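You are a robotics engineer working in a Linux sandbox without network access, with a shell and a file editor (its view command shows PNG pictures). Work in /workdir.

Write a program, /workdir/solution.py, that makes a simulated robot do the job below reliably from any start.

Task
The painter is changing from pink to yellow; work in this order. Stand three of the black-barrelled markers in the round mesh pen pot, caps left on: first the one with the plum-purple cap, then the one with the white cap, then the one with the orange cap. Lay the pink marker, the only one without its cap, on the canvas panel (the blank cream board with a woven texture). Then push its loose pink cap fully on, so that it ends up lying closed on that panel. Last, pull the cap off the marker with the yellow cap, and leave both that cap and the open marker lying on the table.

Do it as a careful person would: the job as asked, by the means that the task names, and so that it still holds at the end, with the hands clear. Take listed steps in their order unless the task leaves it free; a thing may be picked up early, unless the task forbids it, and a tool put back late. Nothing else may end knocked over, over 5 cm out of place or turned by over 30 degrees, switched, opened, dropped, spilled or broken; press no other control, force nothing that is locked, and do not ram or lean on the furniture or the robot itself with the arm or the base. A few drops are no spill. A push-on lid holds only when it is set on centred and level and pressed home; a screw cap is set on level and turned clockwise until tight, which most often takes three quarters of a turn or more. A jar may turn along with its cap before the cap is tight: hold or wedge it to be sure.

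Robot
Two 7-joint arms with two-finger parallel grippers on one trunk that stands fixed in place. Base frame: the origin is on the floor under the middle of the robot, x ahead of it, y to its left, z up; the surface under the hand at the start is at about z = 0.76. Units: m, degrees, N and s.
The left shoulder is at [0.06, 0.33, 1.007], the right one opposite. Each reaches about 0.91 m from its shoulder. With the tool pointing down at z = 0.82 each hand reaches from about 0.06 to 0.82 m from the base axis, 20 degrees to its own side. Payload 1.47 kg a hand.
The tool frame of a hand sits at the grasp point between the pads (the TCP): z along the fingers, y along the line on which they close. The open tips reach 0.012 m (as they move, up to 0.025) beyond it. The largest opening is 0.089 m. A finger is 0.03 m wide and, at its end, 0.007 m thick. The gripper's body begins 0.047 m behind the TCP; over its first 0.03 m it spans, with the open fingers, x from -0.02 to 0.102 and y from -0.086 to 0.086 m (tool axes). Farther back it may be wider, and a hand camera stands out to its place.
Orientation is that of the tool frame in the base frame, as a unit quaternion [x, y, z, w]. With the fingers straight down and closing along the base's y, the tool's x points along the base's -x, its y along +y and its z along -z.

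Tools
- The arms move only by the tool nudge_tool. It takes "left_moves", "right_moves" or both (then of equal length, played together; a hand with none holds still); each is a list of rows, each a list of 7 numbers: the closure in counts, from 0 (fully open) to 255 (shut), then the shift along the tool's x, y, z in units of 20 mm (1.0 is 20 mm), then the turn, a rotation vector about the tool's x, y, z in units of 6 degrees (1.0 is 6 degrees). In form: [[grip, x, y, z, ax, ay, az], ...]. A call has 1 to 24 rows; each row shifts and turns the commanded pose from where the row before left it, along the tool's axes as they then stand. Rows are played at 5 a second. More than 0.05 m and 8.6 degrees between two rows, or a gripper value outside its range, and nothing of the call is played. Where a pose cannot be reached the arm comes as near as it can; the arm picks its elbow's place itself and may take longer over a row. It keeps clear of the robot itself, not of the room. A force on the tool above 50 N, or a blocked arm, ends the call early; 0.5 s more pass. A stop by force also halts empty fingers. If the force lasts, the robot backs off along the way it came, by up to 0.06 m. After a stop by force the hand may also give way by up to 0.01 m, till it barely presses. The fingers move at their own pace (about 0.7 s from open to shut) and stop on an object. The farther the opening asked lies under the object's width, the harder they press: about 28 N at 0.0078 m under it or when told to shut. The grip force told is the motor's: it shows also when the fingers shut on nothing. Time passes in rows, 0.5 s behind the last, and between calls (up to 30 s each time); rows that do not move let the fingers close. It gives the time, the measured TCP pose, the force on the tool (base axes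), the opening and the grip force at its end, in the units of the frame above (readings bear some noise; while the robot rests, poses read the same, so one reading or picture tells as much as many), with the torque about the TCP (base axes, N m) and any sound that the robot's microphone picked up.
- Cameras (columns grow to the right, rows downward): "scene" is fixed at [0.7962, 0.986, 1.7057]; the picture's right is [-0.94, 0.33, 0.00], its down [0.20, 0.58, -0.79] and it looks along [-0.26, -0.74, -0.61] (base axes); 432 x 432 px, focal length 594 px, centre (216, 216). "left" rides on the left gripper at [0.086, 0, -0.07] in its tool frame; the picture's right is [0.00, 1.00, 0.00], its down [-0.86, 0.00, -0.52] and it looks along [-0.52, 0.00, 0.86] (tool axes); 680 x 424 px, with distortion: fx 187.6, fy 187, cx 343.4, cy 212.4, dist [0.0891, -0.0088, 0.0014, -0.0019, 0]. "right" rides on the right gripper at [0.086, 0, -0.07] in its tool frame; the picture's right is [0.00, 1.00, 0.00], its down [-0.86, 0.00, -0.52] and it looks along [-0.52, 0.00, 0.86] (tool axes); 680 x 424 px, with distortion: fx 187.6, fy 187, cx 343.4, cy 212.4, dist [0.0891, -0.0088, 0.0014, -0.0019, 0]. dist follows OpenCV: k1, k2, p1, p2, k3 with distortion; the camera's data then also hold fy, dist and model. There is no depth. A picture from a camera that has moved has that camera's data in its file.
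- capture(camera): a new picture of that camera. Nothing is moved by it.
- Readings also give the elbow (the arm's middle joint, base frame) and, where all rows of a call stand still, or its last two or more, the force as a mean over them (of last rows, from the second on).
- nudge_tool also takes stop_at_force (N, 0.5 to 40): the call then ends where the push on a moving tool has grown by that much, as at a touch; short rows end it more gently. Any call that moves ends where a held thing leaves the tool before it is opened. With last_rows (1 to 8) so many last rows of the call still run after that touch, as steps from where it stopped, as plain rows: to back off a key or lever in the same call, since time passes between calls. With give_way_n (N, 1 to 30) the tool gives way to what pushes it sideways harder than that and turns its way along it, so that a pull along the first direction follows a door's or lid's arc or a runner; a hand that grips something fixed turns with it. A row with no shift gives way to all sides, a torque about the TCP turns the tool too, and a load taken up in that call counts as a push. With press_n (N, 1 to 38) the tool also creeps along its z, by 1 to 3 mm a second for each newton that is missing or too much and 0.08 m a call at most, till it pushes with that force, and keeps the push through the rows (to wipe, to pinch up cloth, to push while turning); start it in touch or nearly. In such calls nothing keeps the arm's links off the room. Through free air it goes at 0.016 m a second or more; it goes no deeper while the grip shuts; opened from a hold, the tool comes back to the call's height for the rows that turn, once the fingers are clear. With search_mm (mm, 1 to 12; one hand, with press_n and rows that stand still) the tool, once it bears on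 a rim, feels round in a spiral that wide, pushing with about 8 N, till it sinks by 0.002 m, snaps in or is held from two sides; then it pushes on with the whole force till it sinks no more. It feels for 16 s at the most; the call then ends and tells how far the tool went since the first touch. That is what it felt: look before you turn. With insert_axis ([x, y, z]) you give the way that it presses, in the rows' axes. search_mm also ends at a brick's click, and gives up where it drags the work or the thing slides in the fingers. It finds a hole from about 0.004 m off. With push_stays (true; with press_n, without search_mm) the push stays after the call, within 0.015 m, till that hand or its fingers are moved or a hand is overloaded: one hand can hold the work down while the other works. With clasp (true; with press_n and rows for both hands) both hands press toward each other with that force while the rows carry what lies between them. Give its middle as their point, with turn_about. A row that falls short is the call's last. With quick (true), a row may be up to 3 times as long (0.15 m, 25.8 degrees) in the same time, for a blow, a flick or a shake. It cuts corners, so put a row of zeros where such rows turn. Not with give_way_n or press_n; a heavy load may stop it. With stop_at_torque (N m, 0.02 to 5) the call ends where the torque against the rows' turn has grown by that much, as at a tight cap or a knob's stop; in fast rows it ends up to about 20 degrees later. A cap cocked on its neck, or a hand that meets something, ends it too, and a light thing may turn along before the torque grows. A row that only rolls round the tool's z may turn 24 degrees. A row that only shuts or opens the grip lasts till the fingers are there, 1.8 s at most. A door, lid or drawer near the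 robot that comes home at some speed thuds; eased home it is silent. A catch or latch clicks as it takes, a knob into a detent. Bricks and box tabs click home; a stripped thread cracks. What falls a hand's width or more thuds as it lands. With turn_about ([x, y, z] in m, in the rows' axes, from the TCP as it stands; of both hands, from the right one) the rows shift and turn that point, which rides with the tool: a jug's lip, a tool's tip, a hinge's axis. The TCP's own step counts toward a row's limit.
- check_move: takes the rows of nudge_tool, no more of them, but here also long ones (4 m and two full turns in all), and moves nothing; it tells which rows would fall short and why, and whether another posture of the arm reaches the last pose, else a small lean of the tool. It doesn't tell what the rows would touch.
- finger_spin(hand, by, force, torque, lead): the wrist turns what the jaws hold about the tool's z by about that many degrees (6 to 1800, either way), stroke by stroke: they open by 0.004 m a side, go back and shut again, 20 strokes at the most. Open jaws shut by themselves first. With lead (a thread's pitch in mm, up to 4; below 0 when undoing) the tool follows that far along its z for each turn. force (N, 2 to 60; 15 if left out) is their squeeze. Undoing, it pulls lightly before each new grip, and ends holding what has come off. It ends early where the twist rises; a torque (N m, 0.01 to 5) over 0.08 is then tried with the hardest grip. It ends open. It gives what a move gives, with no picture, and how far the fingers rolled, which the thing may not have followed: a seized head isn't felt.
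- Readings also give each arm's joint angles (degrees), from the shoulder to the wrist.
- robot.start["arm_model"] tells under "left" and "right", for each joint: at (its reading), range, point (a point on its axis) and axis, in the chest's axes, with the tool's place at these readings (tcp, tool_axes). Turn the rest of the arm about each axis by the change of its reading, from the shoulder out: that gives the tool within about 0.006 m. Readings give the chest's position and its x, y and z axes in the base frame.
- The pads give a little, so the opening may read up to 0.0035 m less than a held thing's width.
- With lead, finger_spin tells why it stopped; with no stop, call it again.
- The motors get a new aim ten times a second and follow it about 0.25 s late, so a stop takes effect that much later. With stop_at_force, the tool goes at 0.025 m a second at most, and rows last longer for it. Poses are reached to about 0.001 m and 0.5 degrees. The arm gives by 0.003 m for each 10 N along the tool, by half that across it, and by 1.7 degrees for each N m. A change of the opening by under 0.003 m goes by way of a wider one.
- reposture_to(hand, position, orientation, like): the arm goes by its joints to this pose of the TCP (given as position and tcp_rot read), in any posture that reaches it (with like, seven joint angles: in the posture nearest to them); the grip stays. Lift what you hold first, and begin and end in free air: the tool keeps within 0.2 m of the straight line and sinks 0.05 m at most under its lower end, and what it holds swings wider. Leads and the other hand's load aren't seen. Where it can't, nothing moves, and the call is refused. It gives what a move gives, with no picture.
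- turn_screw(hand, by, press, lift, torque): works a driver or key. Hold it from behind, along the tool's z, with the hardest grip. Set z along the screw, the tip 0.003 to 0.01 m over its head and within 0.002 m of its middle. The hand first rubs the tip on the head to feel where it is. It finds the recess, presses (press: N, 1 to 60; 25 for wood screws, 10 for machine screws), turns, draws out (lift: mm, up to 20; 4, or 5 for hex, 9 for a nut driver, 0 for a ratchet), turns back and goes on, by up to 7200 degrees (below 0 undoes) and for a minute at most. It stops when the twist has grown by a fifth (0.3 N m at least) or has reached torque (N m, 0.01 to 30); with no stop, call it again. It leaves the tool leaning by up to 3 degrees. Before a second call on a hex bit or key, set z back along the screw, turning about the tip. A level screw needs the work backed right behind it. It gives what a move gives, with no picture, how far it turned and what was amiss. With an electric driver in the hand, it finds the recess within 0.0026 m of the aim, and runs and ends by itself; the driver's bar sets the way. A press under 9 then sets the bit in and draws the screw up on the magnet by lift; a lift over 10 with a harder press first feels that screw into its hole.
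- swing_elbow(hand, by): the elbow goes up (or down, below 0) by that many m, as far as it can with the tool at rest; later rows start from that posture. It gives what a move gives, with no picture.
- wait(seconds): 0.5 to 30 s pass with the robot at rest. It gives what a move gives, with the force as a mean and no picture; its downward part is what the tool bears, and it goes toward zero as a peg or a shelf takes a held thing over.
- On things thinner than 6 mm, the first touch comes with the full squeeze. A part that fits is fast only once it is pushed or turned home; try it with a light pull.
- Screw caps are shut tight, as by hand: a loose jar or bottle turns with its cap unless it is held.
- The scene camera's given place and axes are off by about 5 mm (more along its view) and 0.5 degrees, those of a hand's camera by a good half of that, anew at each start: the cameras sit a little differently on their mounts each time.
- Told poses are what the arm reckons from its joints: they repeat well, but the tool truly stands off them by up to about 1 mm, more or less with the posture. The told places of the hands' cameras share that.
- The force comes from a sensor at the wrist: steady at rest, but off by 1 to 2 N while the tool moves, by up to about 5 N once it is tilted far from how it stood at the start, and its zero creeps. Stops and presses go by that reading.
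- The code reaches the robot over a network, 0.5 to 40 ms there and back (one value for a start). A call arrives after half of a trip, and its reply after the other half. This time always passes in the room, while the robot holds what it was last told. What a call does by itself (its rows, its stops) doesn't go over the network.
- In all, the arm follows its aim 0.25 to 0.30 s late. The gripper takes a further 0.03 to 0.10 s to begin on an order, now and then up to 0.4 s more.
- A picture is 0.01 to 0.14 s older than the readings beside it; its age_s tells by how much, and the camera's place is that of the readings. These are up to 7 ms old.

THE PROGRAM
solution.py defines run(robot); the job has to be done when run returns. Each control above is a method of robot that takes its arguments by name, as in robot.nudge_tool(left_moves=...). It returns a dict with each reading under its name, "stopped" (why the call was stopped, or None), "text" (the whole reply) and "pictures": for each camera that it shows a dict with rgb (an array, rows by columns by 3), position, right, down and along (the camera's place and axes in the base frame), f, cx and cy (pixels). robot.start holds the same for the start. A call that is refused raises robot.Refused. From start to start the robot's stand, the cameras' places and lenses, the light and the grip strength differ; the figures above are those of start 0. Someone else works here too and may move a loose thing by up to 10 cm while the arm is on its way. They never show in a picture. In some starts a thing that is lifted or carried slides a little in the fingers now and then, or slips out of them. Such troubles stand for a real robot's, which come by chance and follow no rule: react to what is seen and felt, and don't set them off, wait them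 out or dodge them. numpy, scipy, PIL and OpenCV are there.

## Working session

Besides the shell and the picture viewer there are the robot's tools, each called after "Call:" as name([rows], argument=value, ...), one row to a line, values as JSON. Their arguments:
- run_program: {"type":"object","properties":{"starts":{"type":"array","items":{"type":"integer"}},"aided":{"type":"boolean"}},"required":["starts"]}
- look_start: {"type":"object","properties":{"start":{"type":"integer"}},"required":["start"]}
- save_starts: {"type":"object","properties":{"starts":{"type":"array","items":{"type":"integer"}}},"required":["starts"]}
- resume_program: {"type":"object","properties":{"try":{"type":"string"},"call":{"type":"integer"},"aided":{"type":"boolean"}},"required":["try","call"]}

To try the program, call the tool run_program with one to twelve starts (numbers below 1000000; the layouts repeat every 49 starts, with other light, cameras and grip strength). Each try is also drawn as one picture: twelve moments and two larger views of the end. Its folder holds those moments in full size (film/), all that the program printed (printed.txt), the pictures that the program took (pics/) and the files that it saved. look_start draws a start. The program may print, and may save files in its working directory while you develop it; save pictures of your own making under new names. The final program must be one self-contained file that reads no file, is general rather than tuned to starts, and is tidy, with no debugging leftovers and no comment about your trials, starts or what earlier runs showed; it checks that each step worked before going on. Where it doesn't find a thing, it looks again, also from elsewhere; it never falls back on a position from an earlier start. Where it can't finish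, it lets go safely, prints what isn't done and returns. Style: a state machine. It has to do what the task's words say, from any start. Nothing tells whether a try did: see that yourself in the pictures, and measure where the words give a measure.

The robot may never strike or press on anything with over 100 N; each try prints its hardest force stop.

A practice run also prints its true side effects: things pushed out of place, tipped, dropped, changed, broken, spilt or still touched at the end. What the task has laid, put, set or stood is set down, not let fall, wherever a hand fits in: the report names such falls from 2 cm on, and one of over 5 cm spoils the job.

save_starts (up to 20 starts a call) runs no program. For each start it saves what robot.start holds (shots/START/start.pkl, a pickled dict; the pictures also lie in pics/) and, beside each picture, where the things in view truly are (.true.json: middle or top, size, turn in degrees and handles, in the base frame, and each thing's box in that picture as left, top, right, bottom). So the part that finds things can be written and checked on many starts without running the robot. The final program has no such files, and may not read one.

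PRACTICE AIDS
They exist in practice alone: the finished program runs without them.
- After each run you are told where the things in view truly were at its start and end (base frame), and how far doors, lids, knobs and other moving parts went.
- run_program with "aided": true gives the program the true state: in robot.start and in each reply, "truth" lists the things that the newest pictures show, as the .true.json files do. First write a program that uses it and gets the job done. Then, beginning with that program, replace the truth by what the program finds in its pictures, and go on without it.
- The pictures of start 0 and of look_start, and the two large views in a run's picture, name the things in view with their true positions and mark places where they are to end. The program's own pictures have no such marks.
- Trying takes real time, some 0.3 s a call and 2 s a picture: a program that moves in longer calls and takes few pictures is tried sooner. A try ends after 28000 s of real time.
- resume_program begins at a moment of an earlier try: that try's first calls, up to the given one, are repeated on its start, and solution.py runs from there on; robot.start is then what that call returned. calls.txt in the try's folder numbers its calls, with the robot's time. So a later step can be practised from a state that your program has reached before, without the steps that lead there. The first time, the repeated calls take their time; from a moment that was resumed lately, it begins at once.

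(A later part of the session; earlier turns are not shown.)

```bash
cd /workdir && wc -l src/*.py dev/*.py && cat src/a_head.py src/b_see.py
```

```text
    88 src/a_head.py
   513 src/b_see.py
   143 src/c_move.py
   283 src/d_plan.py
   330 src/e_hands.py
   239 src/f_job.py
    63 dev/base.py
    18 dev/data.py
    24 dev/e1.py
    26 dev/e2.py
    70 dev/e3.py
    24 dev/e4.py
    55 dev/e5.py
    72 dev/e6.py
    70 dev/hook.py
     4 dev/mk.py
  1596 dev/sol.py
     9 dev/t0.py
    29 dev/t1.py
    13 dev/t2.py
    29 dev/t3.py
    23 dev/t4.py
    15 dev/t5.py
     5 dev/t6.py
    23 dev/t7.py
    17 dev/t8.py
    96 dev/v0.py
  3877 total
"""Changes the painter's markers from pink to yellow.

A state machine: survey the table with the hand cameras, stand three markers in
the pen pot, lay the pink marker on the canvas panel and cap it there, then
uncap the yellow marker.  Every state looks or feels before it goes on.
Lengths are in metres and angles in degrees, in the base frame unless noted.
"""
import math
from collections import Counter
from dataclasses import dataclass, replace
from enum import Enum
from functools import partial

import cv2
import numpy as np
from scipy.optimize import least_squares
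from scipy.spatial.transform import Rotation

# A marker, along its axis from the middle of the barrel towards the nib.
TAIL, RING, MOUTH, NECK, NIB = -0.062, -0.046, 0.029, 0.046, 0.062
CAP_LENGTH, CAP_RADIUS, BARREL_RADIUS = 0.041, 0.007, 0.006
CAP_END = MOUTH + CAP_LENGTH
POT_RADIUS, POT_HEIGHT, POT_FLOOR = 0.0385, 0.097, 0.003
PANEL_SIZE, PANEL_THICKNESS = (0.15, 0.10), 0.004

# Paint colours: hue, its spread, least saturation, least and greatest value.
PAINTS = {
    "plum": (-37, 11, 0.42, 0.17, 0.60),
    "pink": (-22, 10, 0.42, 0.48, 2.00),
    "orange": (13, 6, 0.60, 0.42, 2.00),
    "yellow": (51, 8, 0.55, 0.35, 2.00),
}

# The gripper and its camera, in the tool frame.
FULL_OPENING, FINGER_TIP, FINGER_HALF_WIDTH, FINGER_THICKNESS = 0.0888, 0.0253, 0.015, 0.0085
CAMERA_PLACE = np.array([0.086, 0.0, -0.07])
FINGER_ROW = 230
HAND_SPHERES = np.array([[0, 0, 0.005, 0.022], [0, 0, -0.035, 0.045], [0, 0, -0.08, 0.06], [0, 0, -0.14, 0.05],
                         [0, 0, -0.2, 0.05], [0.086, 0, -0.08, 0.035]])

# The arms: the left shoulder from the chest, and the lengths that bound the reach.
SHOULDER = np.array([0.06, 0.33, 0.0])
ARM_LENGTH, WRIST_LENGTH, WRIST_OFFSET = 0.648, 0.247, 0.076

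# The table's rough height, and the part of it that the arms reach.
TABLE_HEIGHT = 0.76
WORK_AREA = (0.2, -0.56), (0.96, 0.6)
SURVEY_PLACES = [(0.58, 0.15), (0.52, 0.22), (0.63, 0.1), (0.42, 0.36)]

# A marker goes into the pot held at its cap, with the hand leaning, and a little off the vertical.
POTTING_STATION, POTTING_GRASP_LEAN, POTTING_TILT = 0.055, 45, 12
# How far a cap is drawn back to be clear of the nib, and how high a hand hovers for a last look.
PULL, HOVER = 0.048, 0.045

HANDS, SIDES = ("left", "right"), {"left": 1, "right": -1}
UP = np.array([0.0, 0.0, 1.0])


def direction(angle):
    """Level unit vector(s) at the given angle from the base's x axis."""
    angle = np.radians(angle)
    return np.stack([np.cos(angle), np.sin(angle), np.zeros_like(angle)], -1)


def bearing(vector):
    return math.degrees(math.atan2(vector[1], vector[0]))


def wrap(angle):
    return (angle + 180) % 360 - 180


def unit(vector):
    return vector / np.linalg.norm(vector, axis=-1, keepdims=True)


def flat_distance(a, b):
    return np.linalg.norm((np.asarray(a) - np.asarray(b))[..., :2], axis=-1)


def at_height(point, z):
    return np.array([point[0], point[1], z])


def ramp(x, zero, one):
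    return np.clip((x - zero) / (one - zero), 0, 1)


# ------------------------------------------------------------------ pictures

class View:
    """A hand camera's picture, with the means to read it at places in the room."""

    def __init__(self, picture, mount, opening=0.0):
        self.rgb = np.asarray(picture["rgb"], np.float32) / 255
        self.opening = opening
        self.told_position = np.array(picture["position"], float)
        axes = np.array([picture["right"], picture["down"], picture["along"]], float).T
        self.told_axes = Rotation.from_matrix(axes).as_matrix()
        self.focal = np.array([picture["f"], picture.get("fy", picture["f"])], float)
        self.centre = np.array([picture["cx"], picture["cy"]], float) - 0.5
        self.distortion = np.array(picture.get("dist", np.zeros(5)), float)
        self.remount(mount)

    def remount(self, mount):
        """Corrects the told pose by a shift and a turn in the camera's own axes."""
        self.position = self.told_position + self.told_axes @ mount[:3]
        self.axes = self.told_axes @ Rotation.from_rotvec(mount[3:6]).as_matrix()

    def balance(self, table_z):
        """Removes the colour cast, taking the table and its papers for grey."""
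        colours, seen = self.sample(Grid.around(self.position, 0.3, 0.006).points(table_z))
        colours = colours[seen & (colours.max(-1) < 0.98) & (colours.min(-1) > 0.06)]
        if len(colours) > 200:
            cast = np.log(colours / colours[:, 1:2])
            grey = np.abs(cast - np.median(cast, 0)).max(1) < 0.12
            gains = np.exp(np.average(cast[grey], axis=0, weights=colours[grey, 1]))
            clipped = self.rgb.min(-1, keepdims=True) > 0.93
            self.rgb = np.where(clipped, self.rgb, self.rgb / gains).astype(np.float32)
        return self

    def project(self, points):
        local = (points - self.position) @ self.axes
        x, y = (np.clip(local[..., i] / np.maximum(local[..., 2], 1e-4), -2.2, 2.2) for i in (0, 1))
        k1, k2, p1, p2, k3 = self.distortion
        r2 = np.minimum(x * x + y * y, 5)
        gain = 1 + r2 * (k1 + r2 * (k2 + r2 * k3))
        u = x * gain + 2 * p1 * x * y + p2 * (r2 + 2 * x * x)
        v = y * gain + p1 * (r2 + 2 * y * y) + 2 * p2 * x * y
        return np.stack([u, v], -1) * self.focal + self.centre

    def sample(self, points, interpolation=cv2.INTER_LINEAR, image=None):
        """Colours (or an image's values) at a 2-D array of points, and which are in view past the fingers."""
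        pixels = self.project(points).astype(np.float32)
        u, v = pixels[..., 0], pixels[..., 1]
        rows, columns = self.rgb.shape[:2]
        aside = np.abs(u - self.centre[0])
        beside_fingers = v < FINGER_ROW + 0.6 * np.maximum(aside - 135, 0)
        between_fingers = (aside < 720 * self.opening - 6) & (v < 350)
        seen = (u > 1) & (v > 1) & (u < columns - 2) & (v < rows - 2) & (beside_fingers | between_fingers)
        return cv2.remap(self.rgb if image is None else image, u, v, interpolation), seen


@dataclass
class Grid:
    """A level raster: rows run along x and columns along y."""
    corner: np.ndarray
    shape: tuple
    step: float

    @classmethod
    def around(cls, centre, radius, step):
        count = int(2 * radius / step) + 1
        return cls(np.array(centre[:2], float) - radius, (count, count), step)

    @classmethod
    def between(cls, low, high, step):
        return cls(np.array(low, float), tuple(int(n) for n in np.subtract(high, low) / step), step)

    def point(self, cell, z):
        return at_height(self.corner + self.step * np.asarray(cell), z)

    def points(self, z):
        cells = np.indices(self.shape).transpose(1, 2, 0)
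        return np.dstack([self.corner + self.step * cells, np.full(self.shape, z)])

    def read(self, image, points):
        """The raster's values at the points, zero outside it."""
        cells = np.rint((points[..., :2] - self.corner) / self.step).astype(int)
        inside = ((cells >= 0) & (cells < self.shape)).all(-1)
        cells[~inside] = 0
        return image[cells[..., 0], cells[..., 1]] * inside

    def blur(self, image, sigma):
        return cv2.GaussianBlur(image.astype(np.float32), (0, 0), sigma / self.step)

    def disc(self, radius):
        size = 2 * round(radius / self.step) + 1
        return cv2.getStructuringElement(cv2.MORPH_ELLIPSE, (size, size))

    def peaks(self, image, spacing, least, most):
        tops = np.argwhere((image >= cv2.dilate(image, self.disc(spacing))) & (image > least))
        return tops[np.argsort(-image[tuple(tops.T)])[:most]]


def top_view(views, grid, z):
    """The plane at height z from above, each spot taken from the view that shows it best."""
    points = grid.points(z)
    image, best = np.zeros(points.shape, np.float32), np.zeros(grid.shape)
    for view in views:
        colours, seen = view.sample(points)
        merit = seen * (view.position[2] - z) / ((points - view.position) ** 2).sum(-1)
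        image[merit > best] = colours[merit > best]
        best = np.maximum(best, merit)
    return image, best > 0


def hsv(image):
    return cv2.split(cv2.cvtColor(np.clip(image, 0, None).astype(np.float32), cv2.COLOR_RGB2HSV))


def paint_likeness(image, paint, lenient=False):
    """How much each pixel looks like the paint (None: any paint), from 0 to 1."""
    hue, saturation, value = hsv(image)
    if paint == "white":
        return ramp(saturation, 0.30 if lenient else 0.18, 0.10 if lenient else 0.06) * ramp(value, 0.25, 0.55)
    if paint is None:
        return np.maximum(ramp(saturation * value, 0.06, 0.14), 0.8 * ramp(value, 0.35, 0.6))
    middle, spread, least_saturation, darkest, brightest = PAINTS[paint]
    if lenient:
        spread, least_saturation, darkest = 1.6 * spread, 0.65 * least_saturation, 0.75 * darkest
    return (np.exp(-0.5 * (wrap(hue - middle) / spread) ** 2)
            * ramp(saturation, 0.5 * least_saturation, least_saturation)
            * ramp(value, 0.6 * darkest, darkest) * ramp(value, brightest + 0.2, brightest))


def blackness(image):
    _, saturation, value = hsv(image)
    return ramp(value, 0.48, 0.24) * ramp(saturation * value, 0.16, 0.08)


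# --------------------------------------------------------- camera calibration

def match_spots(views, centre, z):
    """Pairs of sight lines (in told camera axes) to the same spots near the table."""
    patch, search = 9, 14
    grid, border = Grid.around(centre, 0.2, 0.001), patch + search
    points, tops, pairs = grid.points(z), [], []
    for view in views:
        colours, seen = view.sample(points, cv2.INTER_CUBIC)
        seen &= np.linalg.norm(points - view.position, axis=-1) < 1.6 * (view.position[2] - z)
        inner = cv2.erode(seen.astype(np.uint8), np.ones((2 * border + 1,) * 2, np.uint8), borderValue=0)
        tops.append((grid.blur(np.sqrt(255 * colours.mean(-1).clip(0) + 10), 0.0008), inner))
    for i, j in zip(*np.triu_indices(len(views), 1)):
        (first, first_seen), (second, second_seen) = tops[i], tops[j]
        corners = cv2.goodFeaturesToTrack(first, 120, 0.003, 9, mask=first_seen & second_seen, blockSize=7)
        for c, r in [] if corners is None else corners.reshape(-1, 2).astype(int):
            fit = cv2.matchTemplate(second[r - border:r + border + 1, c - border:c + border + 1],
                                    first[r - patch:r + patch + 1, c - patch:c + patch + 1], cv2.TM_CCOEFF_NORMED)
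            offset = sharp_peak(fit)
            if offset is not None:
                spots = grid.point((r, c), z), grid.point((r, c) + offset - search, z)
                lines = [(spot - views[k].position) @ views[k].axes for spot, k in zip(spots, (i, j))]
                pairs.append((i, j, *lines))
    return pairs


def sharp_peak(fit):
    """Sub-pixel place of a high and well-defined correlation peak, or None."""
    r, c = np.unravel_index(fit.argmax(), fit.shape)
    if fit[r, c] < 0.85 or min(r, c) == 0 or max(r, c) == len(fit) - 1:
        return None
    n = fit[r - 1:r + 2, c - 1:c + 2]
    slope = np.array([n[2, 1] - n[0, 1], n[1, 2] - n[1, 0]]) / 2
    mixed = (n[2, 2] + n[0, 0] - n[0, 2] - n[2, 0]) / 4
    bend = np.array([[n[2, 1] + n[0, 1] - 2 * n[1, 1], mixed], [mixed, n[1, 2] + n[1, 0] - 2 * n[1, 1]]])
    if np.linalg.eigvalsh(bend).max() > -0.008:
        return None
    return np.array([r, c]) - np.linalg.solve(bend, slope)


def calibrate(views, centre, table_z, table_doubt):
    """The camera's mounting error and the table's height that make the views agree."""
    doubts = np.array([0.006] * 3 + [0.01] * 3 + [table_doubt])
    guess = np.zeros(7)

    def misfit(x):
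        for view in views:
            view.remount(x)
        places, axes = np.array([v.position for v in views]), np.array([v.axes for v in views])
        depths = table_z + x[6] - places[:, 2]
        spots, slants = [], []
        for index, lines in ((firsts, first_lines), (seconds, second_lines)):
            lines = np.einsum("nij,nj->ni", axes[index], lines)
            slants.append(lines[:, :2] / lines[:, 2:])
            spots.append(places[index, :2] + slants[-1] * depths[index, None])
        gap, parallax = (spots[0] - spots[1]) / depths.mean(), unit(slants[0] - slants[1] + 1e-9)
        across = gap[:, 0] * parallax[:, 1] - gap[:, 1] * parallax[:, 0]
        return np.r_[across / 0.0012, (gap * parallax).sum(1) / 0.0032, x / doubts]

    for _ in range(2):
        pairs = match_spots(views, centre, table_z + guess[6])
        if len(pairs) < 30:
            return None
        firsts, seconds, first_lines, second_lines = (np.array(column) for column in zip(*pairs))
        for loss in ("soft_l1", "cauchy"):
            guess = least_squares(misfit, guess, loss=loss, x_scale=0.001).x
        misfit(guess)
    return guess[:6], table_z + guess[6]


# ------------------------------------------------------------- finding things

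@dataclass(frozen=True)
class Kind:
    """What to look for: a 'capped' marker, an 'open' marker or a loose 'cap'."""
    paint: str
    form: str

    @property
    def span(self):
        return {"capped": (TAIL, CAP_END), "open": (TAIL, NIB), "cap": (-CAP_LENGTH / 2, CAP_LENGTH / 2)}[self.form]

    @property
    def radius(self):
        return CAP_RADIUS if self.form == "cap" else BARREL_RADIUS

    def __str__(self):
        return f"{self.paint} cap" if self.form == "cap" else f"{self.form} {self.paint} marker"


@dataclass
class Rod:
    """A marker or cap in the room.  Its axis points to the nib, or to a loose cap's mouth."""
    kind: Kind
    centre: np.ndarray
    axis: np.ndarray
    score: float = 1.0

    @property
    def heading(self):
        return bearing(self.axis)

    def at(self, station):
        return self.centre + np.multiply.outer(station, self.axis)

    def distance(self, points):
        """Level distance of points from the rod's axis."""
        return flat_distance(points, self.at(np.clip((points - self.centre) @ self.axis, *self.kind.span)))

    def overlaps(self, other):
        return (self.distance(other.at(np.linspace(*other.kind.span, 12))) < 0.007).sum() > 2

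    def matches(self, other, gap, angle):
        return flat_distance(self.centre, other.centre) < gap and abs(wrap(self.heading - other.heading)) < angle


def likeness(name, image, seen, paint):
    """One of the maps by which the parts of a rod with that paint are told."""
    if name == "shade":
        return np.log(image.max(-1).clip(0) + 0.03)
    if name == "black":
        return blackness(image) * seen
    return paint_likeness(image, "white" if name == "cone" else paint, lenient=name != "paint") * seen


def rod_score(kind, read):
    """How well rods match their kind; read(map, stations, offsets) gives arrays [rod, station, offset]."""
    def mean(name, first, last, offsets=(-0.003, 0, 0.003)):
        return read(name, np.arange(first, last + 1e-6, 0.004), np.array(offsets)).mean((1, 2))

    def cap_paint(first, last):
        """A cap may be smeared with black along one side."""
        stripes = read("paint", np.arange(first, last, 0.004), np.arange(-0.005, 0.0051, 0.0025)).mean(1)
        return 0.5 * stripes.mean(1) + 0.5 * stripes.max(1) if kind.paint != "white" else stripes.mean(1)

    if kind.form == "cap":
        around = (mean("paint", -0.016, 0.016, (-0.012, 0.012)) + mean("paint", -0.032, -0.028) / 2
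                  + mean("paint", 0.028, 0.032) / 2)
        return np.minimum(cap_paint(-0.016, 0), cap_paint(0.002, 0.018)) * ramp(around, 1.0, 0.1)
    across, near_ring = np.array([-0.003, 0, 0.003]), RING + np.arange(-0.003, 0.0031, 0.001)
    band = read("ring", near_ring, across)
    beside = np.minimum(*(read("black", near_ring + shift, across).mean(2) for shift in (-0.006, 0.006)))
    ring = ((band.min(2) + band.mean(2)) / 2 * beside).max(1)
    barrel = np.min([mean("black", -0.058, -0.052), mean("black", -0.038, -0.006), mean("black", -0.004, 0.022)], 0)
    steps = np.diff(read("shade", np.arange(-0.04, 0.025, 0.004), np.arange(-0.009, 0.0091, 0.002)), axis=2)
    low, high = np.percentile(steps, (30, 70), axis=1)
    streaks = (low.clip(0) - high.clip(None, 0)).sum(1)
    if kind.form == "capped":
        front = np.minimum(cap_paint(0.034, 0.05), cap_paint(0.05, 0.066))
    else:
        front = mean("black", 0.026, 0.04) * ramp(mean("cone", 0.049, 0.053, (-0.001, 0.001)), -0.2, 0.7)
    return np.sqrt(ramp(ring, 0, 0.6)) * ramp(barrel, 0.2, 0.65) * ramp(streaks, 0.15, 0.6) * front


def find_rods(views, grid, z, kind, least=0.3):
    """All lying rods of a kind whose axis is near height z, the likeliest first."""
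    image, seen = top_view(views, grid, z + 0.003)
    maps = {name: likeness(name, image, seen, kind.paint) for name in ("paint", "ring", "black", "cone", "shade")}
    if kind.form == "cap":
        seeds, seed_station = grid.peaks(grid.blur(maps["paint"], 0.008), 0.004, 0.1, 60), 0.0
    else:
        spots = grid.blur(maps["ring"], 0.002) - grid.blur(maps["ring"], 0.005)
        seeds, seed_station = grid.peaks(spots * grid.blur(maps["black"], 0.005), 0.002, 0.015, 200), RING
    axes, sides = direction(np.arange(0.0, 360, 2)), direction(np.arange(90.0, 450, 2))
    rods = []
    for seed in seeds:
        centres = grid.point(seed, z) - seed_station * axes

        def read(name, stations, offsets):
            return grid.read(maps[name], centres[:, None, None] + stations[:, None, None] * axes[:, None, None]
                             + offsets[:, None] * sides[:, None, None])

        scores = rod_score(kind, read)
        best = sum(np.roll(scores, shift) for shift in (-1, 0, 1)).argmax()
        if scores[best] > least:
            rods.append(Rod(kind, centres[best], axes[best], float(scores[best])))
    return best_distinct(rods, lambda rod, other: flat_distance(rod.centre, other.centre) < 0.009)


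def best_distinct(rods, same):
    distinct = []
    for rod in sorted(rods, key=lambda rod: -rod.score):
        if not any(same(rod, other) for other in distinct):
            distinct.append(rod)
    return distinct


def strip(view, rod, stations, offsets, rise=0.0):
    """The picture straightened along a rod: colours [station, offset], and which are seen."""
    side = unit(np.cross(UP, rod.axis))
    return view.sample(rod.at(stations)[:, None] + offsets[:, None] * side + rise * UP, cv2.INTER_CUBIC)


def centre_across(view, rod):
    """Moves and turns a lying rod so that its flanks fall on the edges in the picture."""
    step, offsets = 0.0002, np.arange(-0.016, 0.01601, 0.0002)
    parts = [("paint", -0.016, -0.002, CAP_RADIUS, 1), ("paint", 0.002, 0.016, CAP_RADIUS, 1)]
    if rod.kind.form != "cap":
        parts = [("black", first, first + 0.014, BARREL_RADIUS, 1) for first in (-0.038, -0.022, -0.006, 0.01)]
        parts += [("black", -0.057, -0.051, BARREL_RADIUS - 0.0003, 0.7), ("ring", -0.049, -0.042, BARREL_RADIUS, 1)]
        if rod.kind.form == "capped":
            parts += [("paint", 0.036, 0.05, CAP_RADIUS, 0.5), ("paint", 0.05, 0.064, CAP_RADIUS, 0.5)]
        else:
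            parts += [("black", 0.035, 0.044, BARREL_RADIUS - 0.001, 0.7)]
    middle = sum(rod.kind.span) / 2
    shifts, slopes = np.meshgrid(np.arange(-0.005, 0.00501, 0.0001), np.arange(-0.12, 0.1201, 0.002))
    total = np.zeros(shifts.shape)
    for cue, first, last, radius, weight in parts:
        colours, seen = strip(view, rod, np.arange(first, last, 0.0005), offsets)
        if seen[:, np.abs(offsets) < 0.009].mean() < 0.9 or (cue != "black" and rod.kind.paint == "white"):
            continue
        if cue == "black":
            profile = -np.percentile(colours.max(-1), 25, axis=0)
        else:
            chroma = paint_likeness(colours, rod.kind.paint, True) * np.ptp(colours, axis=-1)
            profile = np.percentile(chroma, 85 if cue == "ring" else 60, axis=0)
        rising = np.gradient(cv2.GaussianBlur(profile[:, None], (0, 0), 0.0006 / step)[:, 0])
        lines = shifts + slopes * ((first + last) / 2 - middle)
        edges = np.interp(lines - radius, offsets, rising), -np.interp(lines + radius, offsets, rising)
        edges = [np.clip(edge, 0, None) for edge in edges]
        total += weight * (np.sqrt(edges[0] * edges[1]) + 0.15 * (edges[0] + edges[1]))
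    best = np.unravel_index(total.argmax(), total.shape)
    side = np.cross(UP, rod.axis)
    axis = unit(rod.axis + slopes[best] * side)
    return replace(rod, centre=rod.at(middle) + shifts[best] * side - middle * axis, axis=axis)


def rod_reader(view, kind, centres, axes, sides):
    """A reader, as rod_score takes it, for rods in any attitude: it reads the side that faces the camera."""
    def read(name, stations, offsets):
        points = centres[:, None] + stations[:, None] * axes[:, None]
        facing = view.position - points
        facing = unit(facing - (facing * axes[:, None]).sum(-1, keepdims=True) * axes[:, None])
        points = (points + 0.9 * kind.radius * facing)[:, :, None] + offsets[:, None] * sides[:, None, None]
        colours, seen = view.sample(points.reshape(len(centres), -1, 3))
        return likeness(name, colours, seen, kind.paint).reshape(points.shape[:3])
    return read


def band_fit(kind, read):
    """How well the ring and the front end of the black part of markers fall on those in the picture."""
    def edge(name, station):
        steps = np.arange(-0.00275, 0.003, 0.0005)
        return read(name, station + steps, np.array([-0.002, 0, 0.002])).mean(2) @ -np.sign(steps) / 6

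    front = edge("black", MOUTH if kind.form == "capped" else NECK)
    return edge("ring", RING + 0.0017) - edge("ring", RING - 0.0017) + front


def centre_along(view, rod):
    """Slides a lying rod along its axis so that its bands, or a cap's far end, fall on those in the picture."""
    centres = rod.at(np.arange(-0.01, 0.01, 0.00025))
    axes = np.tile(rod.axis, (len(centres), 1))
    read = rod_reader(view, rod.kind, centres, axes, np.cross(UP, axes))
    if rod.kind.form == "cap":
        far, steps = -np.sign((view.position - rod.centre) @ rod.axis), np.arange(-0.00275, 0.003, 0.0005)
        fit = read("ring", far * (CAP_LENGTH / 2 + steps), np.array([-0.002, 0, 0.002])).mean(2) @ -np.sign(steps)
    else:
        fit = band_fit(rod.kind, read)
    return replace(rod, centre=centres[fit.argmax()])


def sharpen(view, rod):
    """The exact pose of a lying rod from one view, scored anew."""
    for _ in range(2):
        rod = centre_along(view, centre_across(view, rod))
    rod = centre_across(view, rod)
    read = rod_reader(view, rod.kind, rod.centre[None], rod.axis[None], np.cross(UP, rod.axis)[None])
    return replace(rod, score=float(rod_score(rod.kind, read)[0]))


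def examine(views, rod):
    """A lying rod's pose and score from the few views that show it best."""
    def merit(view):
        seen = strip(view, rod, np.linspace(*rod.kind.span, 12), np.array([-0.008, 0.008]))[1]
        return seen.mean() ** 4 * (view.position - rod.centre)[2] / ((view.position - rod.centre) ** 2).sum()

    best = sorted(views, key=merit, reverse=True)[:3]
    rods = sorted((sharpen(view, rod) for view in best if merit(view) >= 0.5 * merit(best[0])),
                  key=lambda rod: -rod.score)
    return replace(rods[0], score=float(np.mean([rod.score for rod in rods[:2]])))


def fit_held(view, rod, station, side):
    """A marker in the fingers, if it has slid along itself or tipped about the station where it is held."""
    slides, tips = (x.ravel() for x in np.meshgrid(np.arange(-0.025, 0.0251, 0.001), np.arange(-50.0, 50.1, 1.0)))
    axes = direction(tips) @ np.array([rod.axis, np.cross(side, rod.axis), side])
    centres = rod.at(station) + (slides - station)[:, None] * axes
    fit = band_fit(rod.kind, rod_reader(view, rod.kind, centres, axes, np.tile(side, (len(axes), 1))))
    best = (fit - 8 * np.abs(slides) - 0.005 * np.abs(tips)).argmax()
    return Rod(rod.kind, centres[best], axes[best], float(fit[best]))


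def fit_standing(views, kind, pot):
    """The marker that best fits the views among all that could stand cap up in the pot."""
    disc = Grid.around(np.zeros(2), POT_RADIUS - BARREL_RADIUS, 0.008).points(0.0).reshape(-1, 3)
    disc = disc[flat_distance(disc, np.zeros(3)) < POT_RADIUS - BARREL_RADIUS]
    tops = np.vstack([disc, (POT_RADIUS - CAP_RADIUS) * direction(np.arange(0.0, 360, 6))]) + POT_HEIGHT * UP
    feet = np.repeat(disc + (POT_FLOOR + 0.002) * UP, len(tops), 0)
    axes = unit(np.tile(tops, (len(disc), 1)) - feet)
    centres, scores = pot + feet - TAIL * axes, []
    for view in views:
        read = rod_reader(view, kind, centres, axes, unit(np.cross(axes, view.position - centres)))
        cap, barrel = (read(name, np.linspace(first, last, 6), np.array([-0.003, 0.003])).mean((1, 2))
                       for name, first, last in (("paint", 0.034, 0.064), ("black", -0.038, 0.024)))
        scores.append(cap * barrel)
    scores = np.mean(scores, 0)
    return Rod(kind, centres[scores.argmax()], axes[scores.argmax()], float(scores.max()))


def end_brightness(view, cap, end):
    """The brightness of one end (1 or -1) of a lying cap beside that of its wall: the mouth is dark."""
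    spots = np.arange(-0.002, 0.0021, 0.001)
    face = (cap.at(end * CAP_LENGTH / 2) + spots[:, None, None] * UP + spots[:, None] * np.cross(UP, cap.axis))
    body, _ = strip(view, cap, np.arange(-0.015, 0.015, 0.002), np.arange(-0.005, 0.0051, 0.001), 0.005)
    darkest = min(np.median(view.sample(face + shift * cap.axis)[0].max(-1)) for shift in np.arange(-3, 4) * 0.001)
    return darkest / np.percentile(body.max(-1), 80)


def find_pot(views, grid, table_z):
    """The middle of the pot's foot and the strength of its pale, round rim in the views."""
    reach = round((POT_RADIUS + 0.01) / grid.step)
    radii = np.hypot(*(np.indices((2 * reach + 1,) * 2) - reach)) * grid.step
    rim, outside = (np.exp(-0.5 * ((radii - r) / max(grid.step, 0.0008)) ** 2).astype(np.float32)
                    for r in (POT_RADIUS, POT_RADIUS + 0.007))
    rim, outside = rim / rim.sum(), outside / outside.sum()
    points = grid.points(table_z + POT_HEIGHT)
    total, weights = np.zeros(grid.shape, np.float32), np.full(grid.shape, 0.2, np.float32)
    for view in views:
        colours, seen = view.sample(points)
        seen &= np.linalg.norm(points - view.position, axis=-1) < 2.2 * (view.position[2] - points[0, 0, 2])
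        ridges = cv2.morphologyEx(colours.min(-1), cv2.MORPH_TOPHAT, grid.disc(0.004))
        ridges = ramp(ridges, 0.03, 0.15).astype(np.float32) * seen
        share = cv2.filter2D(seen.astype(np.float32), -1, rim, borderType=cv2.BORDER_CONSTANT)
        total += (share > 0.55) * cv2.filter2D(ridges, -1, rim - outside, borderType=cv2.BORDER_CONSTANT)
        weights += (share > 0.55) * share
    strength = total / weights
    cell = np.unravel_index(strength.argmax(), grid.shape)
    return grid.point(cell, table_z), float(strength[cell])


def find_panel(views, grid, table_z):
    """The pale rectangle of the panel's size: its middle, the heading of its long side, and a score."""
    z = table_z + PANEL_THICKNESS
    image, seen = top_view(views, grid, z)
    _, saturation, value = hsv(image)
    pale = (ramp(value, 0.35, 0.55) * ramp(saturation, 0.35, 0.25) * seen).astype(np.float32)
    whole = cv2.morphologyEx(pale, cv2.MORPH_CLOSE, grid.disc(0.009))
    reach = round(0.11 / grid.step)
    offsets = (np.indices((2 * reach + 1,) * 2).transpose(1, 2, 0) - reach) * grid.step
    best = (None, 0.0, -1.0)
    for heading in np.arange(0.0, 180, 3):
        sides = [np.abs(offsets @ direction(heading + turn)[:2]) - size / 2 for turn, size in zip((0, 90), PANEL_SIZE)]
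        out = np.maximum(*sides)
        inner, frame, outer = out < 0, (out < 0) & (out > -0.008), (out > 0) & (out < 0.008)
        kernel = (0.4 * inner / inner.sum() + 0.6 * frame / frame.sum() - 1.0 * outer / outer.sum())
        fit = cv2.filter2D(whole, -1, kernel.astype(np.float32), borderType=cv2.BORDER_CONSTANT)
        if fit.max() > best[2]:
            best = (grid.point(np.unravel_index(fit.argmax(), grid.shape), z), heading, float(fit.max()))
    return best




def bare_table(image):
    return blackness(image) > 0.5


def find_tall_things(views, grid, table_z):
    """Points on top of whatever may stand tall: no view shows bare table behind or below them."""
    bare = [cv2.erode(bare_table(view.rgb).astype(np.uint8), np.ones((5, 5), np.uint8)) for view in views]
    heights, solid = np.zeros(grid.shape), np.ones(grid.shape, bool)
    for height in np.arange(0.02, 0.15, 0.02):
        shown = np.zeros(grid.shape, int)
        for view, image in zip(views, bare):
            behind, seen = view.sample(grid.points(table_z + height), image=image)
            solid &= ~(seen & (behind > 0))
            shown += seen
        heights[solid & (shown > 2)] = height + 0.015
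    return (grid.points(table_z) + heights[..., None] * UP)[heights > 0.09]
```

```bash
cd /workdir && cat src/c_move.py src/d_plan.py
```

```text
# --------------------------------------------------------------------- moving

class Setback(Exception):
    """A step did not work out; the state machine lets go, looks again and retries."""


@dataclass(frozen=True)
class Pose:
    """A tool pose.  The camera is on the side opposite the yaw; a lean tips the wrist towards the yaw."""
    position: np.ndarray
    yaw: float
    lean: float = 0.0

    @property
    def axes(self):
        (c, s, _), (cl, sl, _) = direction(self.yaw), direction(self.lean)
        return np.array([[-c * cl, -s, -c * sl], [-s * cl, c, -s * sl], [sl, 0, -cl]])

    def shifted(self, shift):
        return replace(self, position=self.position + shift)

    def no_lower_than(self, z):
        return self.shifted(max(z - self.position[2], 0) * UP)


def placing(tool_point, place, yaw, lean):
    """The pose that brings a point of the tool frame to a place in the room."""
    pose = Pose(np.asarray(place, float), yaw, lean)
    return pose.shifted(-pose.axes @ tool_point)


class Arms:
    """The robot's two arms, moved along straight lines between poses."""

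    def __init__(self, robot):
        self.robot, self.reading = robot, robot.start
        self.grips = {hand: 0.0 for hand in HANDS}
        self.heard = ""
        chest = np.array(robot.start["chest position"])
        self.shoulders = {hand: chest + SHOULDER * [1, SIDES[hand], 1] for hand in HANDS}

    def frame(self, hand):
        return np.array(self.reading[f"{hand}_position"]), Rotation.from_quat(self.reading[f"{hand}_tcp_rot"])

    def pose(self, hand):
        position, turn = self.frame(hand)
        axes = turn.as_matrix()
        return Pose(position, bearing(axes[:, 1]) - 90, bearing([-axes[2, 2], axes[2, 0]]))

    def opening(self, hand):
        return self.reading[f"{hand}_opening"]

    def twist(self, hand, pose):
        """The yaw from the arm's own direction; the wrist turns from about 0 to 360 and no farther."""
        return (pose.yaw - bearing(pose.position - self.shoulders[hand])) % 360

    def spare_reach(self, hand, pose):
        """How much farther the arm could stretch at a pose; negative where it cannot take the pose."""
        along = pose.axes[:, 2]
        wrist = pose.position - WRIST_LENGTH * along - self.shoulders[hand]
        stretch = math.hypot(wrist @ along, np.linalg.norm(np.cross(wrist, along)) - WRIST_OFFSET)
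        return min(ARM_LENGTH - stretch, np.linalg.norm(wrist[:2]) - 0.24)

    def path(self, hand, goals, step):
        """Poses from here on straight lines by way of the goals, at most a step and 7 degrees apart."""
        poses = [self.pose(hand)]
        roll = 180 + SIDES[hand] * self.reading[f"{hand}_joint angles"][6]
        twist = roll + wrap(self.twist(hand, poses[0]) - roll)
        for goal in goals:
            start, change = poses[-1], self.twist(hand, goal) - twist
            if abs(wrap(goal.yaw - start.yaw)) < 10 and abs(twist + wrap(change) - 180) < 190:
                change = wrap(change)
            twist += change
            turn, tip = change + wrap(goal.yaw - start.yaw - change), goal.lean - start.lean
            shift = goal.position - start.position
            count = max(1, math.ceil(np.linalg.norm(shift) / step), math.ceil(math.hypot(turn, tip) / 7))
            poses += [Pose(start.position + part * shift, start.yaw + part * turn, start.lean + part * tip)
                      for part in np.arange(1, count + 1) / count]
        return poses[1:]

    def rows(self, hand, poses):
        position, turn = self.frame(hand)
        rows = []
        for pose in poses:
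            then = Rotation.from_matrix(pose.axes)
            shift, twist = turn.inv().apply(pose.position - position), (turn.inv() * then).as_rotvec(degrees=True)
            rows.append([self.grips[hand], *(shift / 0.02).tolist(), *(twist / 6).tolist()])
            position, turn = pose.position, then
        return rows

    def take_reading(self, reply):
        self.reading = reply
        self.heard += f" {reply.get('heard', '')}"

    def play(self, hand, poses, **options):
        """Plays a path and comes to rest.  Tells why it was cut short, if it was."""
        rows = self.rows(hand, poses + poses[-1:] * 2)
        for first in range(0, len(rows), 24):
            self.take_reading(self.robot.nudge_tool(**{f"{hand}_moves": rows[first:first + 24]}, **options))
            stopped = self.reading["stopped"]
            if stopped:
                self.wait()
                return stopped
        return None

    def wait(self, seconds=0.5):
        self.take_reading(self.robot.wait(seconds=seconds))

    def move(self, hand, *goals, step=0.035):
        """Goes through free air by way of the goals."""
        stopped = self.play(hand, self.path(hand, goals, step))
        end = self.pose(hand)
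        if stopped:
            raise Setback(f"the {hand} arm was stopped: {stopped}")
        if np.linalg.norm(end.position - goals[-1].position) > 0.01 or abs(wrap(end.yaw - goals[-1].yaw)) > 5:
            raise Setback(f"the {hand} arm fell short")

    def shift(self, hand, shift, step=0.035):
        self.move(hand, self.pose(hand).shifted(shift), step=step)

    def feel(self, hand, goal, force, step=0.0015):
        """Goes slowly towards the goal; tells whether something stopped the hand."""
        return bool(self.play(hand, self.path(hand, [goal], step), stop_at_force=force))

    def aim_fingers(self, hand, opening):
        """Sets the opening that the fingers take during the next move."""
        self.grips[hand] = float(np.clip(255 * (1 - opening / FULL_OPENING), 0, 255))

    def set_fingers(self, hand, opening):
        self.aim_fingers(hand, opening)
        self.take_reading(self.robot.nudge_tool(**{f"{hand}_moves": [[self.grips[hand]] + [0.0] * 6] * 2}))
        return self.opening(hand)


def pad_point(lean, depth):
    """Where, in the tool frame, the pads bear on a level rod when they reach a depth below its axis."""
    if abs(lean) < 1:
        return np.array([0, 0, FINGER_TIP - depth])
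    sine, cosine = abs(math.sin(math.radians(lean))), math.cos(math.radians(lean))
    run = min(2 * FINGER_HALF_WIDTH, depth / sine)
    return np.array([-np.sign(lean) * (FINGER_HALF_WIDTH - run / 2), 0, FINGER_TIP - (depth - run * sine / 2) / cosine])


# ------------------------------------------------------------------- planning

PLUM, WHITE, ORANGE, YELLOW, PINK = (Kind(paint, "capped") for paint in ("plum", "white", "orange", "yellow", "pink"))
OPEN_PINK, PINK_CAP = Kind("pink", "open"), Kind("pink", "cap")
OPEN_YELLOW, YELLOW_CAP = Kind("yellow", "open"), Kind("yellow", "cap")
ANY_MARKER = Kind(None, "capped")


class Table:
    """What is known of the table and of the things on it."""

    def __init__(self):
        self.height = TABLE_HEIGHT
        self.views = []
        self.pot = self.panel = self.panel_heading = self.near_edge = None
        self.rods = {}
        self.markers = []
        self.bystanders = []
        self.tall = np.zeros((0, 3))

    @property
    def cruise(self):
        """A height at which the tool passes over everything."""
        return self.height + 0.18

    def on_panel(self, point, margin=0.0):
        offset = point - self.panel
        return all(abs(offset @ direction(self.panel_heading + turn)) < size / 2 - margin
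                   for turn, size in zip((0, 90), PANEL_SIZE))

    def lying(self, kind, centre, heading, score=1.0):
        """A rod at rest on the table or on the panel."""
        rise = (BARREL_RADIUS + 0.0005 if kind.form == "capped" else kind.radius)
        rise += PANEL_THICKNESS if self.on_panel(centre) else 0
        return Rod(kind, at_height(centre, self.height + rise), direction(heading), score)

    def search(self, views, grid, kind, guess=None):
        """The lying rods of a kind that the views show, the likeliest first."""
        rods = find_rods(views, grid, self.height + CAP_RADIUS, kind, 0.3 if kind is ANY_MARKER else 0.1)
        rods = rods if kind is ANY_MARKER else rods[:6] + [guess] * (guess is not None)
        rods = [examine(views, self.lying(kind, rod.centre, rod.heading)) for rod in rods]
        return best_distinct([rod for rod in rods if rod.score > 0.4], Rod.overlaps)

    def find(self, views, grid, kind, guess=None):
        """The rod of a kind, or None.  Markers that were told from it before do not count."""
        rods = [rod for rod in self.search(views, grid, kind, guess)
                if not any(rod.matches(other, 0.008, 10) for other in self.bystanders)]
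        return rods[0] if rods else None

    def read_fixtures(self, far_views=()):
        """Finds the pot and the panel in the survey, and with the help of views from afar all tall things."""
        pot, strength = find_pot(self.views, Grid.between(*WORK_AREA, 0.0015), self.height)
        panel, heading, score = find_panel(self.views, Grid.between(*WORK_AREA, 0.002), self.height)
        if strength < 0.3 or score < 0.55:
            raise Setback("the pot is not in sight" if strength < 0.3 else "the panel is not in sight")
        self.pot, self.panel, self.panel_heading = pot, panel, heading
        if far_views:
            tall = find_tall_things(self.views + far_views, Grid.between(*WORK_AREA, 0.012), self.height)
            self.tall = tall[flat_distance(tall, pot) > POT_RADIUS + 0.04]
            self.near_edge = min(pot[0] - POT_RADIUS, panel[0] - PANEL_SIZE[1] / 2) - 0.04

    def read_rods(self, kinds):
        grid = Grid.between(*WORK_AREA, 0.001)
        self.markers = self.search(self.views, grid, ANY_MARKER)
        self.rods = {kind: rod for kind in kinds if (rod := self.find(self.views, grid, kind)) is not None}

    def note_markers(self, views, grid):
        """Updates where markers of any colour lie, as these may be in the fingers' way."""
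        found = self.search(views, grid, ANY_MARKER)
        self.markers = found + [old for old in self.markers if old.score > 0.6 and not any(
            old.overlaps(new) or old.matches(new, 0.012, 10) for new in found)]

    def forget(self, rod):
        self.rods.pop(rod.kind, None)
        self.markers = [other for other in self.markers if not other.overlaps(rod)]

    def room_beside(self, rod, first, last):
        """The free width from a rod's axis to its neighbours on its left and right, between two stations."""
        rooms = np.full(2, 0.04)
        loose = [other for other in self.rods.values() if other.kind.form != "capped"]
        for other in self.markers + loose:
            if other.kind == rod.kind or other.overlaps(rod):
                continue
            stations = np.arange(*other.kind.span, 0.001)
            radii = np.where((stations > MOUTH) & (other.kind.form == "capped"), CAP_RADIUS, other.kind.radius)
            offsets = other.at(stations) - rod.centre
            along, aside = offsets @ rod.axis, offsets @ np.cross(UP, rod.axis)
            spread = radii * np.linalg.norm(np.cross(rod.axis, other.axis))
            beside = (along + spread > first) & (along - spread < last)
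            for index, sign in enumerate((1, -1)):
                rooms[index] = (sign * aside - radii)[beside & (sign * aside > 0)].min(initial=rooms[index])
        return rooms

    def obstacles(self):
        """Points on top of the tall things, the pot with markers leaning out of it included."""
        ring = direction(np.arange(0.0, 360, 20))
        return np.vstack([self.tall, self.pot + (POT_RADIUS + 0.002) * ring + POT_HEIGHT * UP,
                          self.pot + (POT_RADIUS + 0.015) * ring + 0.125 * UP])

    def clearance(self, pose):
        """How far the hand and its camera stay from everything tall."""
        offsets = (pose.position + HAND_SPHERES[:, :3] @ pose.axes.T)[:, None] - self.obstacles()
        offsets[..., 2] = offsets[..., 2].clip(0)
        return (np.linalg.norm(offsets, axis=-1).min(1) - HAND_SPHERES[:, 3]).min()

    def free_room(self, grid, ignoring):
        """For each cell, the distance to anything that is not bare table."""
        image, seen = top_view(self.views, grid, self.height)
        taken = cv2.morphologyEx((~bare_table(image) | ~seen).astype(np.uint8), cv2.MORPH_CLOSE, grid.disc(0.004))
        _, labels, stats, _ = cv2.connectedComponentsWithStats(taken)
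        taken = (taken > 0) & (stats[:, cv2.CC_STAT_AREA] * grid.step ** 2 > 0.012 ** 2)[labels]
        points = grid.points(self.height)
        for rod in self.markers + [rod for rod in self.rods.values() if rod.kind != ignoring]:
            taken |= rod.distance(points) < CAP_RADIUS
        for turn in (-1, 0, 1):
            middle = self.panel + turn * 0.025 * direction(self.panel_heading)
            taken |= flat_distance(points, middle) < PANEL_SIZE[1] / 2
        taken |= (flat_distance(points, self.pot) < POT_RADIUS) | (points[..., 0] < self.near_edge)
        free = np.pad(~taken, 1).astype(np.uint8)
        return grid.step * cv2.distanceTransform(free, cv2.DIST_L2, 5)[1:-1, 1:-1]

    def bare_spots(self, kind, near, heading, extra=0.0):
        """Places on bare table for a rod, with extra room in front; roomy ones near the given pose come first."""
        grid = Grid.between(*WORK_AREA, 0.002)
        room = self.free_room(grid, kind)
        centres = Grid.between(*WORK_AREA, 0.02).points(self.height).reshape(-1, 3)
        headings = np.arange(0.0, 360, 15)
        stations = np.linspace(kind.span[0], kind.span[1] + extra, 12)
        points = centres[:, None, None] + stations[:, None] * direction(headings)[:, None]
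        rooms = grid.read(room, points).min(2)
        merit = (rooms.clip(0, 0.06) + 0.2 * flat_distance(points, self.pot).min(2).clip(0, 0.2)
                 - 0.08 * flat_distance(centres, near)[:, None] - 0.00005 * np.abs(wrap(headings - heading)))
        for index in np.argsort(-merit, axis=None):
            cell, turn = np.unravel_index(index, merit.shape)
            if rooms[cell, turn] > 0.025:
                yield self.lying(kind, centres[cell], headings[turn])

    def panel_spots(self, kind):
        """Places for a marker across the middle of the panel, the straightest first."""
        for slant in (0, 15, -15, 30, -30, 50, -50, 70, -70, 90):
            for heading in sorted(self.panel_heading + slant + np.array([0, 180]), key=lambda a: abs(wrap(a - 90))):
                yield self.lying(kind, self.panel - (TAIL + CAP_END) / 2 * direction(heading), heading)


@dataclass(frozen=True)
class Grasp:
    """A way to hold a lying rod, with the camera on the side of its tail unless flipped."""
    hand: str
    station: float
    lean: float
    flipped: bool = False

    def pose(self, rod, depth=0.005):
        """The tool's pose with the finger tips at that depth under the rod's axis."""
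        return placing(pad_point(self.lean, depth), rod.at(self.station), rod.heading + 180 * self.flipped, self.lean)

    def radius(self, kind):
        return CAP_RADIUS if self.station > MOUTH else kind.radius


def all_grasps(kind):
    stations = [0.0] if kind.form == "cap" else [-0.052, -0.04, -0.02, 0.0, 0.02] + [0.052] * (kind.form == "capped")
    return [Grasp(hand, station, lean, flipped) for hand in HANDS for station in stations
            for lean in (0, -10, -20, 15, 30, 45) for flipped in (False, True)]


def rolling_grasps(kind):
    return [grasp for grasp in all_grasps(kind) if -0.03 < grasp.station < 0.01]


def other_hand(hand):
    return HANDS[1 - HANDS.index(hand)]


def holder_grasp(hand):
    """For work with both hands, which lean away from each other: the hand on the barrel."""
    return Grasp(hand, -0.02, -15)


def helper_grasp(hand):
    """The hand on the cap of a marker that the other hand holds."""
    return Grasp(hand, 0.053, -15, flipped=True)


@dataclass
class Hold:
    """A rod in a hand, in the tool frame."""
    grasp: Grasp
    rod: Rod

    @classmethod
    def of(cls, grasp, rod, pose):
        """Closed fingers bring a rod into the plane between them."""
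        centre, axis = (vector @ pose.axes * [1, 0, 1] for vector in (rod.centre - pose.position, rod.axis))
        return cls(grasp, Rod(rod.kind, centre, unit(axis)))

    def rod_at(self, pose):
        return Rod(self.rod.kind, pose.position + pose.axes @ self.rod.centre, pose.axes @ self.rod.axis)

    @property
    def station(self):
        return (pad_point(self.grasp.lean, 0.005) - self.rod.centre) @ self.rod.axis

    def pose_for(self, rod, lying=True):
        """The tool pose that brings the held rod to the given one, leaning no more than the table allows."""
        yaw = rod.heading + 180 * self.grasp.flipped
        lean = wrap(bearing(-self.rod.axis[::2]) - bearing([rod.axis @ direction(yaw), rod.axis[2]]))
        lean = np.clip(lean, -24, 50) if lying else lean
        return placing(self.rod.at(self.station), rod.at(self.station), yaw, lean)


class Planner:
    """Chooses grasps and places that the arms reach and that the hands have room for."""

    def __init__(self, arms, table):
        self.arms, self.table = arms, table

    def ease(self, hand, pose):
        """How comfortably a hand takes a pose, coming from above; None if it cannot."""
        spare = min(self.arms.spare_reach(hand, pose.no_lower_than(z)) for z in (0, self.table.cruise))
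        twist = abs(self.arms.twist(hand, pose) - 180)
        if spare < 0.008 or twist > 174:
            return None
        clearance = self.table.clearance(pose)
        if clearance < 0.003:
            return None
        return ramp(spare, 0, 0.05) + ramp(clearance, 0, 0.04) - 0.7 * ramp(twist, 130, 174)

    def finger_rooms(self, rod, grasp):
        """The room on the left and right of a rod that is left over when the fingers close on it."""
        span = grasp.station - FINGER_HALF_WIDTH - 0.001, grasp.station + FINGER_HALF_WIDTH + 0.001
        return self.table.room_beside(rod, *span) - grasp.radius(rod.kind) - FINGER_THICKNESS

    def best_grasp(self, rod, grasps, least_room=0.0045):
        """The best of the grasps that can be made on a lying rod, or None."""
        best, best_merit = None, -math.inf
        for grasp in grasps:
            ease = self.ease(grasp.hand, grasp.pose(rod))
            room = self.finger_rooms(rod, grasp).min() if ease is not None else -1
            if ease is not None and room > least_room:
                merit = (ease + 1.5 * ramp(room, 0.002, 0.01) - abs(grasp.lean) / 70 - 6 * abs(grasp.station)
                         - 0.1 * grasp.flipped)
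                best, best_merit = (grasp, merit) if merit > best_merit else (best, best_merit)
        return best

    def reaching(self, spot, grasps, least=-math.inf):
        """Those of the grasps that can be made at a free spot."""
        return [grasp for grasp in grasps if (self.ease(grasp.hand, grasp.pose(spot)) or -math.inf) > least]

    def holder_at(self, spot, least=-math.inf):
        """The hand to hold a marker's barrel at a spot while the other works its cap, or None."""
        holder = "right" if spot.axis[1] > 0 else "left"
        drawn_back = replace(spot, centre=spot.at(PULL))
        fits = (abs(spot.axis[1]) > 0.6 and self.reaching(spot, [holder_grasp(holder)], least)
                and all(self.reaching(place, [helper_grasp(other_hand(holder))], least) for place in (spot, drawn_back)))
        return holder if fits else None

    def potting_yaw(self):
        """The way that markers are to lean in the pot, and the hands that can stand them so."""
        def merit(hand, yaw):
            pose = Pose(self.table.pot + 0.26 * UP, yaw, POTTING_GRASP_LEAN + POTTING_TILT - 90)
            spare, twist = self.arms.spare_reach(hand, pose), abs(self.arms.twist(hand, pose) - 180)
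            return (spare > 0.02 and twist < 140) * (1 + ramp(spare, 0, 0.08) - ramp(twist, 100, 140) / 2)

        yaw = max(np.arange(0.0, 360, 10), key=lambda yaw: sum(merit(hand, yaw) for hand in HANDS))
        return yaw, [hand for hand in HANDS if merit(hand, yaw)]

    def viewpoint(self, point, hands=HANDS, yaw=None, height=0.27, lean=10):
        """A hand and its pose to look down on a point, turning as little as need be unless a yaw is given."""
        options = []
        for hand in hands:
            now = self.arms.pose(hand)
            for turn in np.arange(-180.0, 180, 15) if yaw is None else (0, 15, -15, 30, -30):
                pose = placing(CAMERA_PLACE, at_height(point, self.table.height + height),
                               (now.yaw if yaw is None else yaw) + turn, lean)
                ease = self.ease(hand, pose)
                if ease is not None:
                    swing = abs(self.arms.twist(hand, pose) - self.arms.twist(hand, now))
                    cost = swing / 300 + abs(turn) / 100 + 2 * flat_distance(now.position, pose.position)
                    options.append((ease - cost, hand, pose))
        return max(options, key=lambda option: option[0])[1:] if options else None
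```

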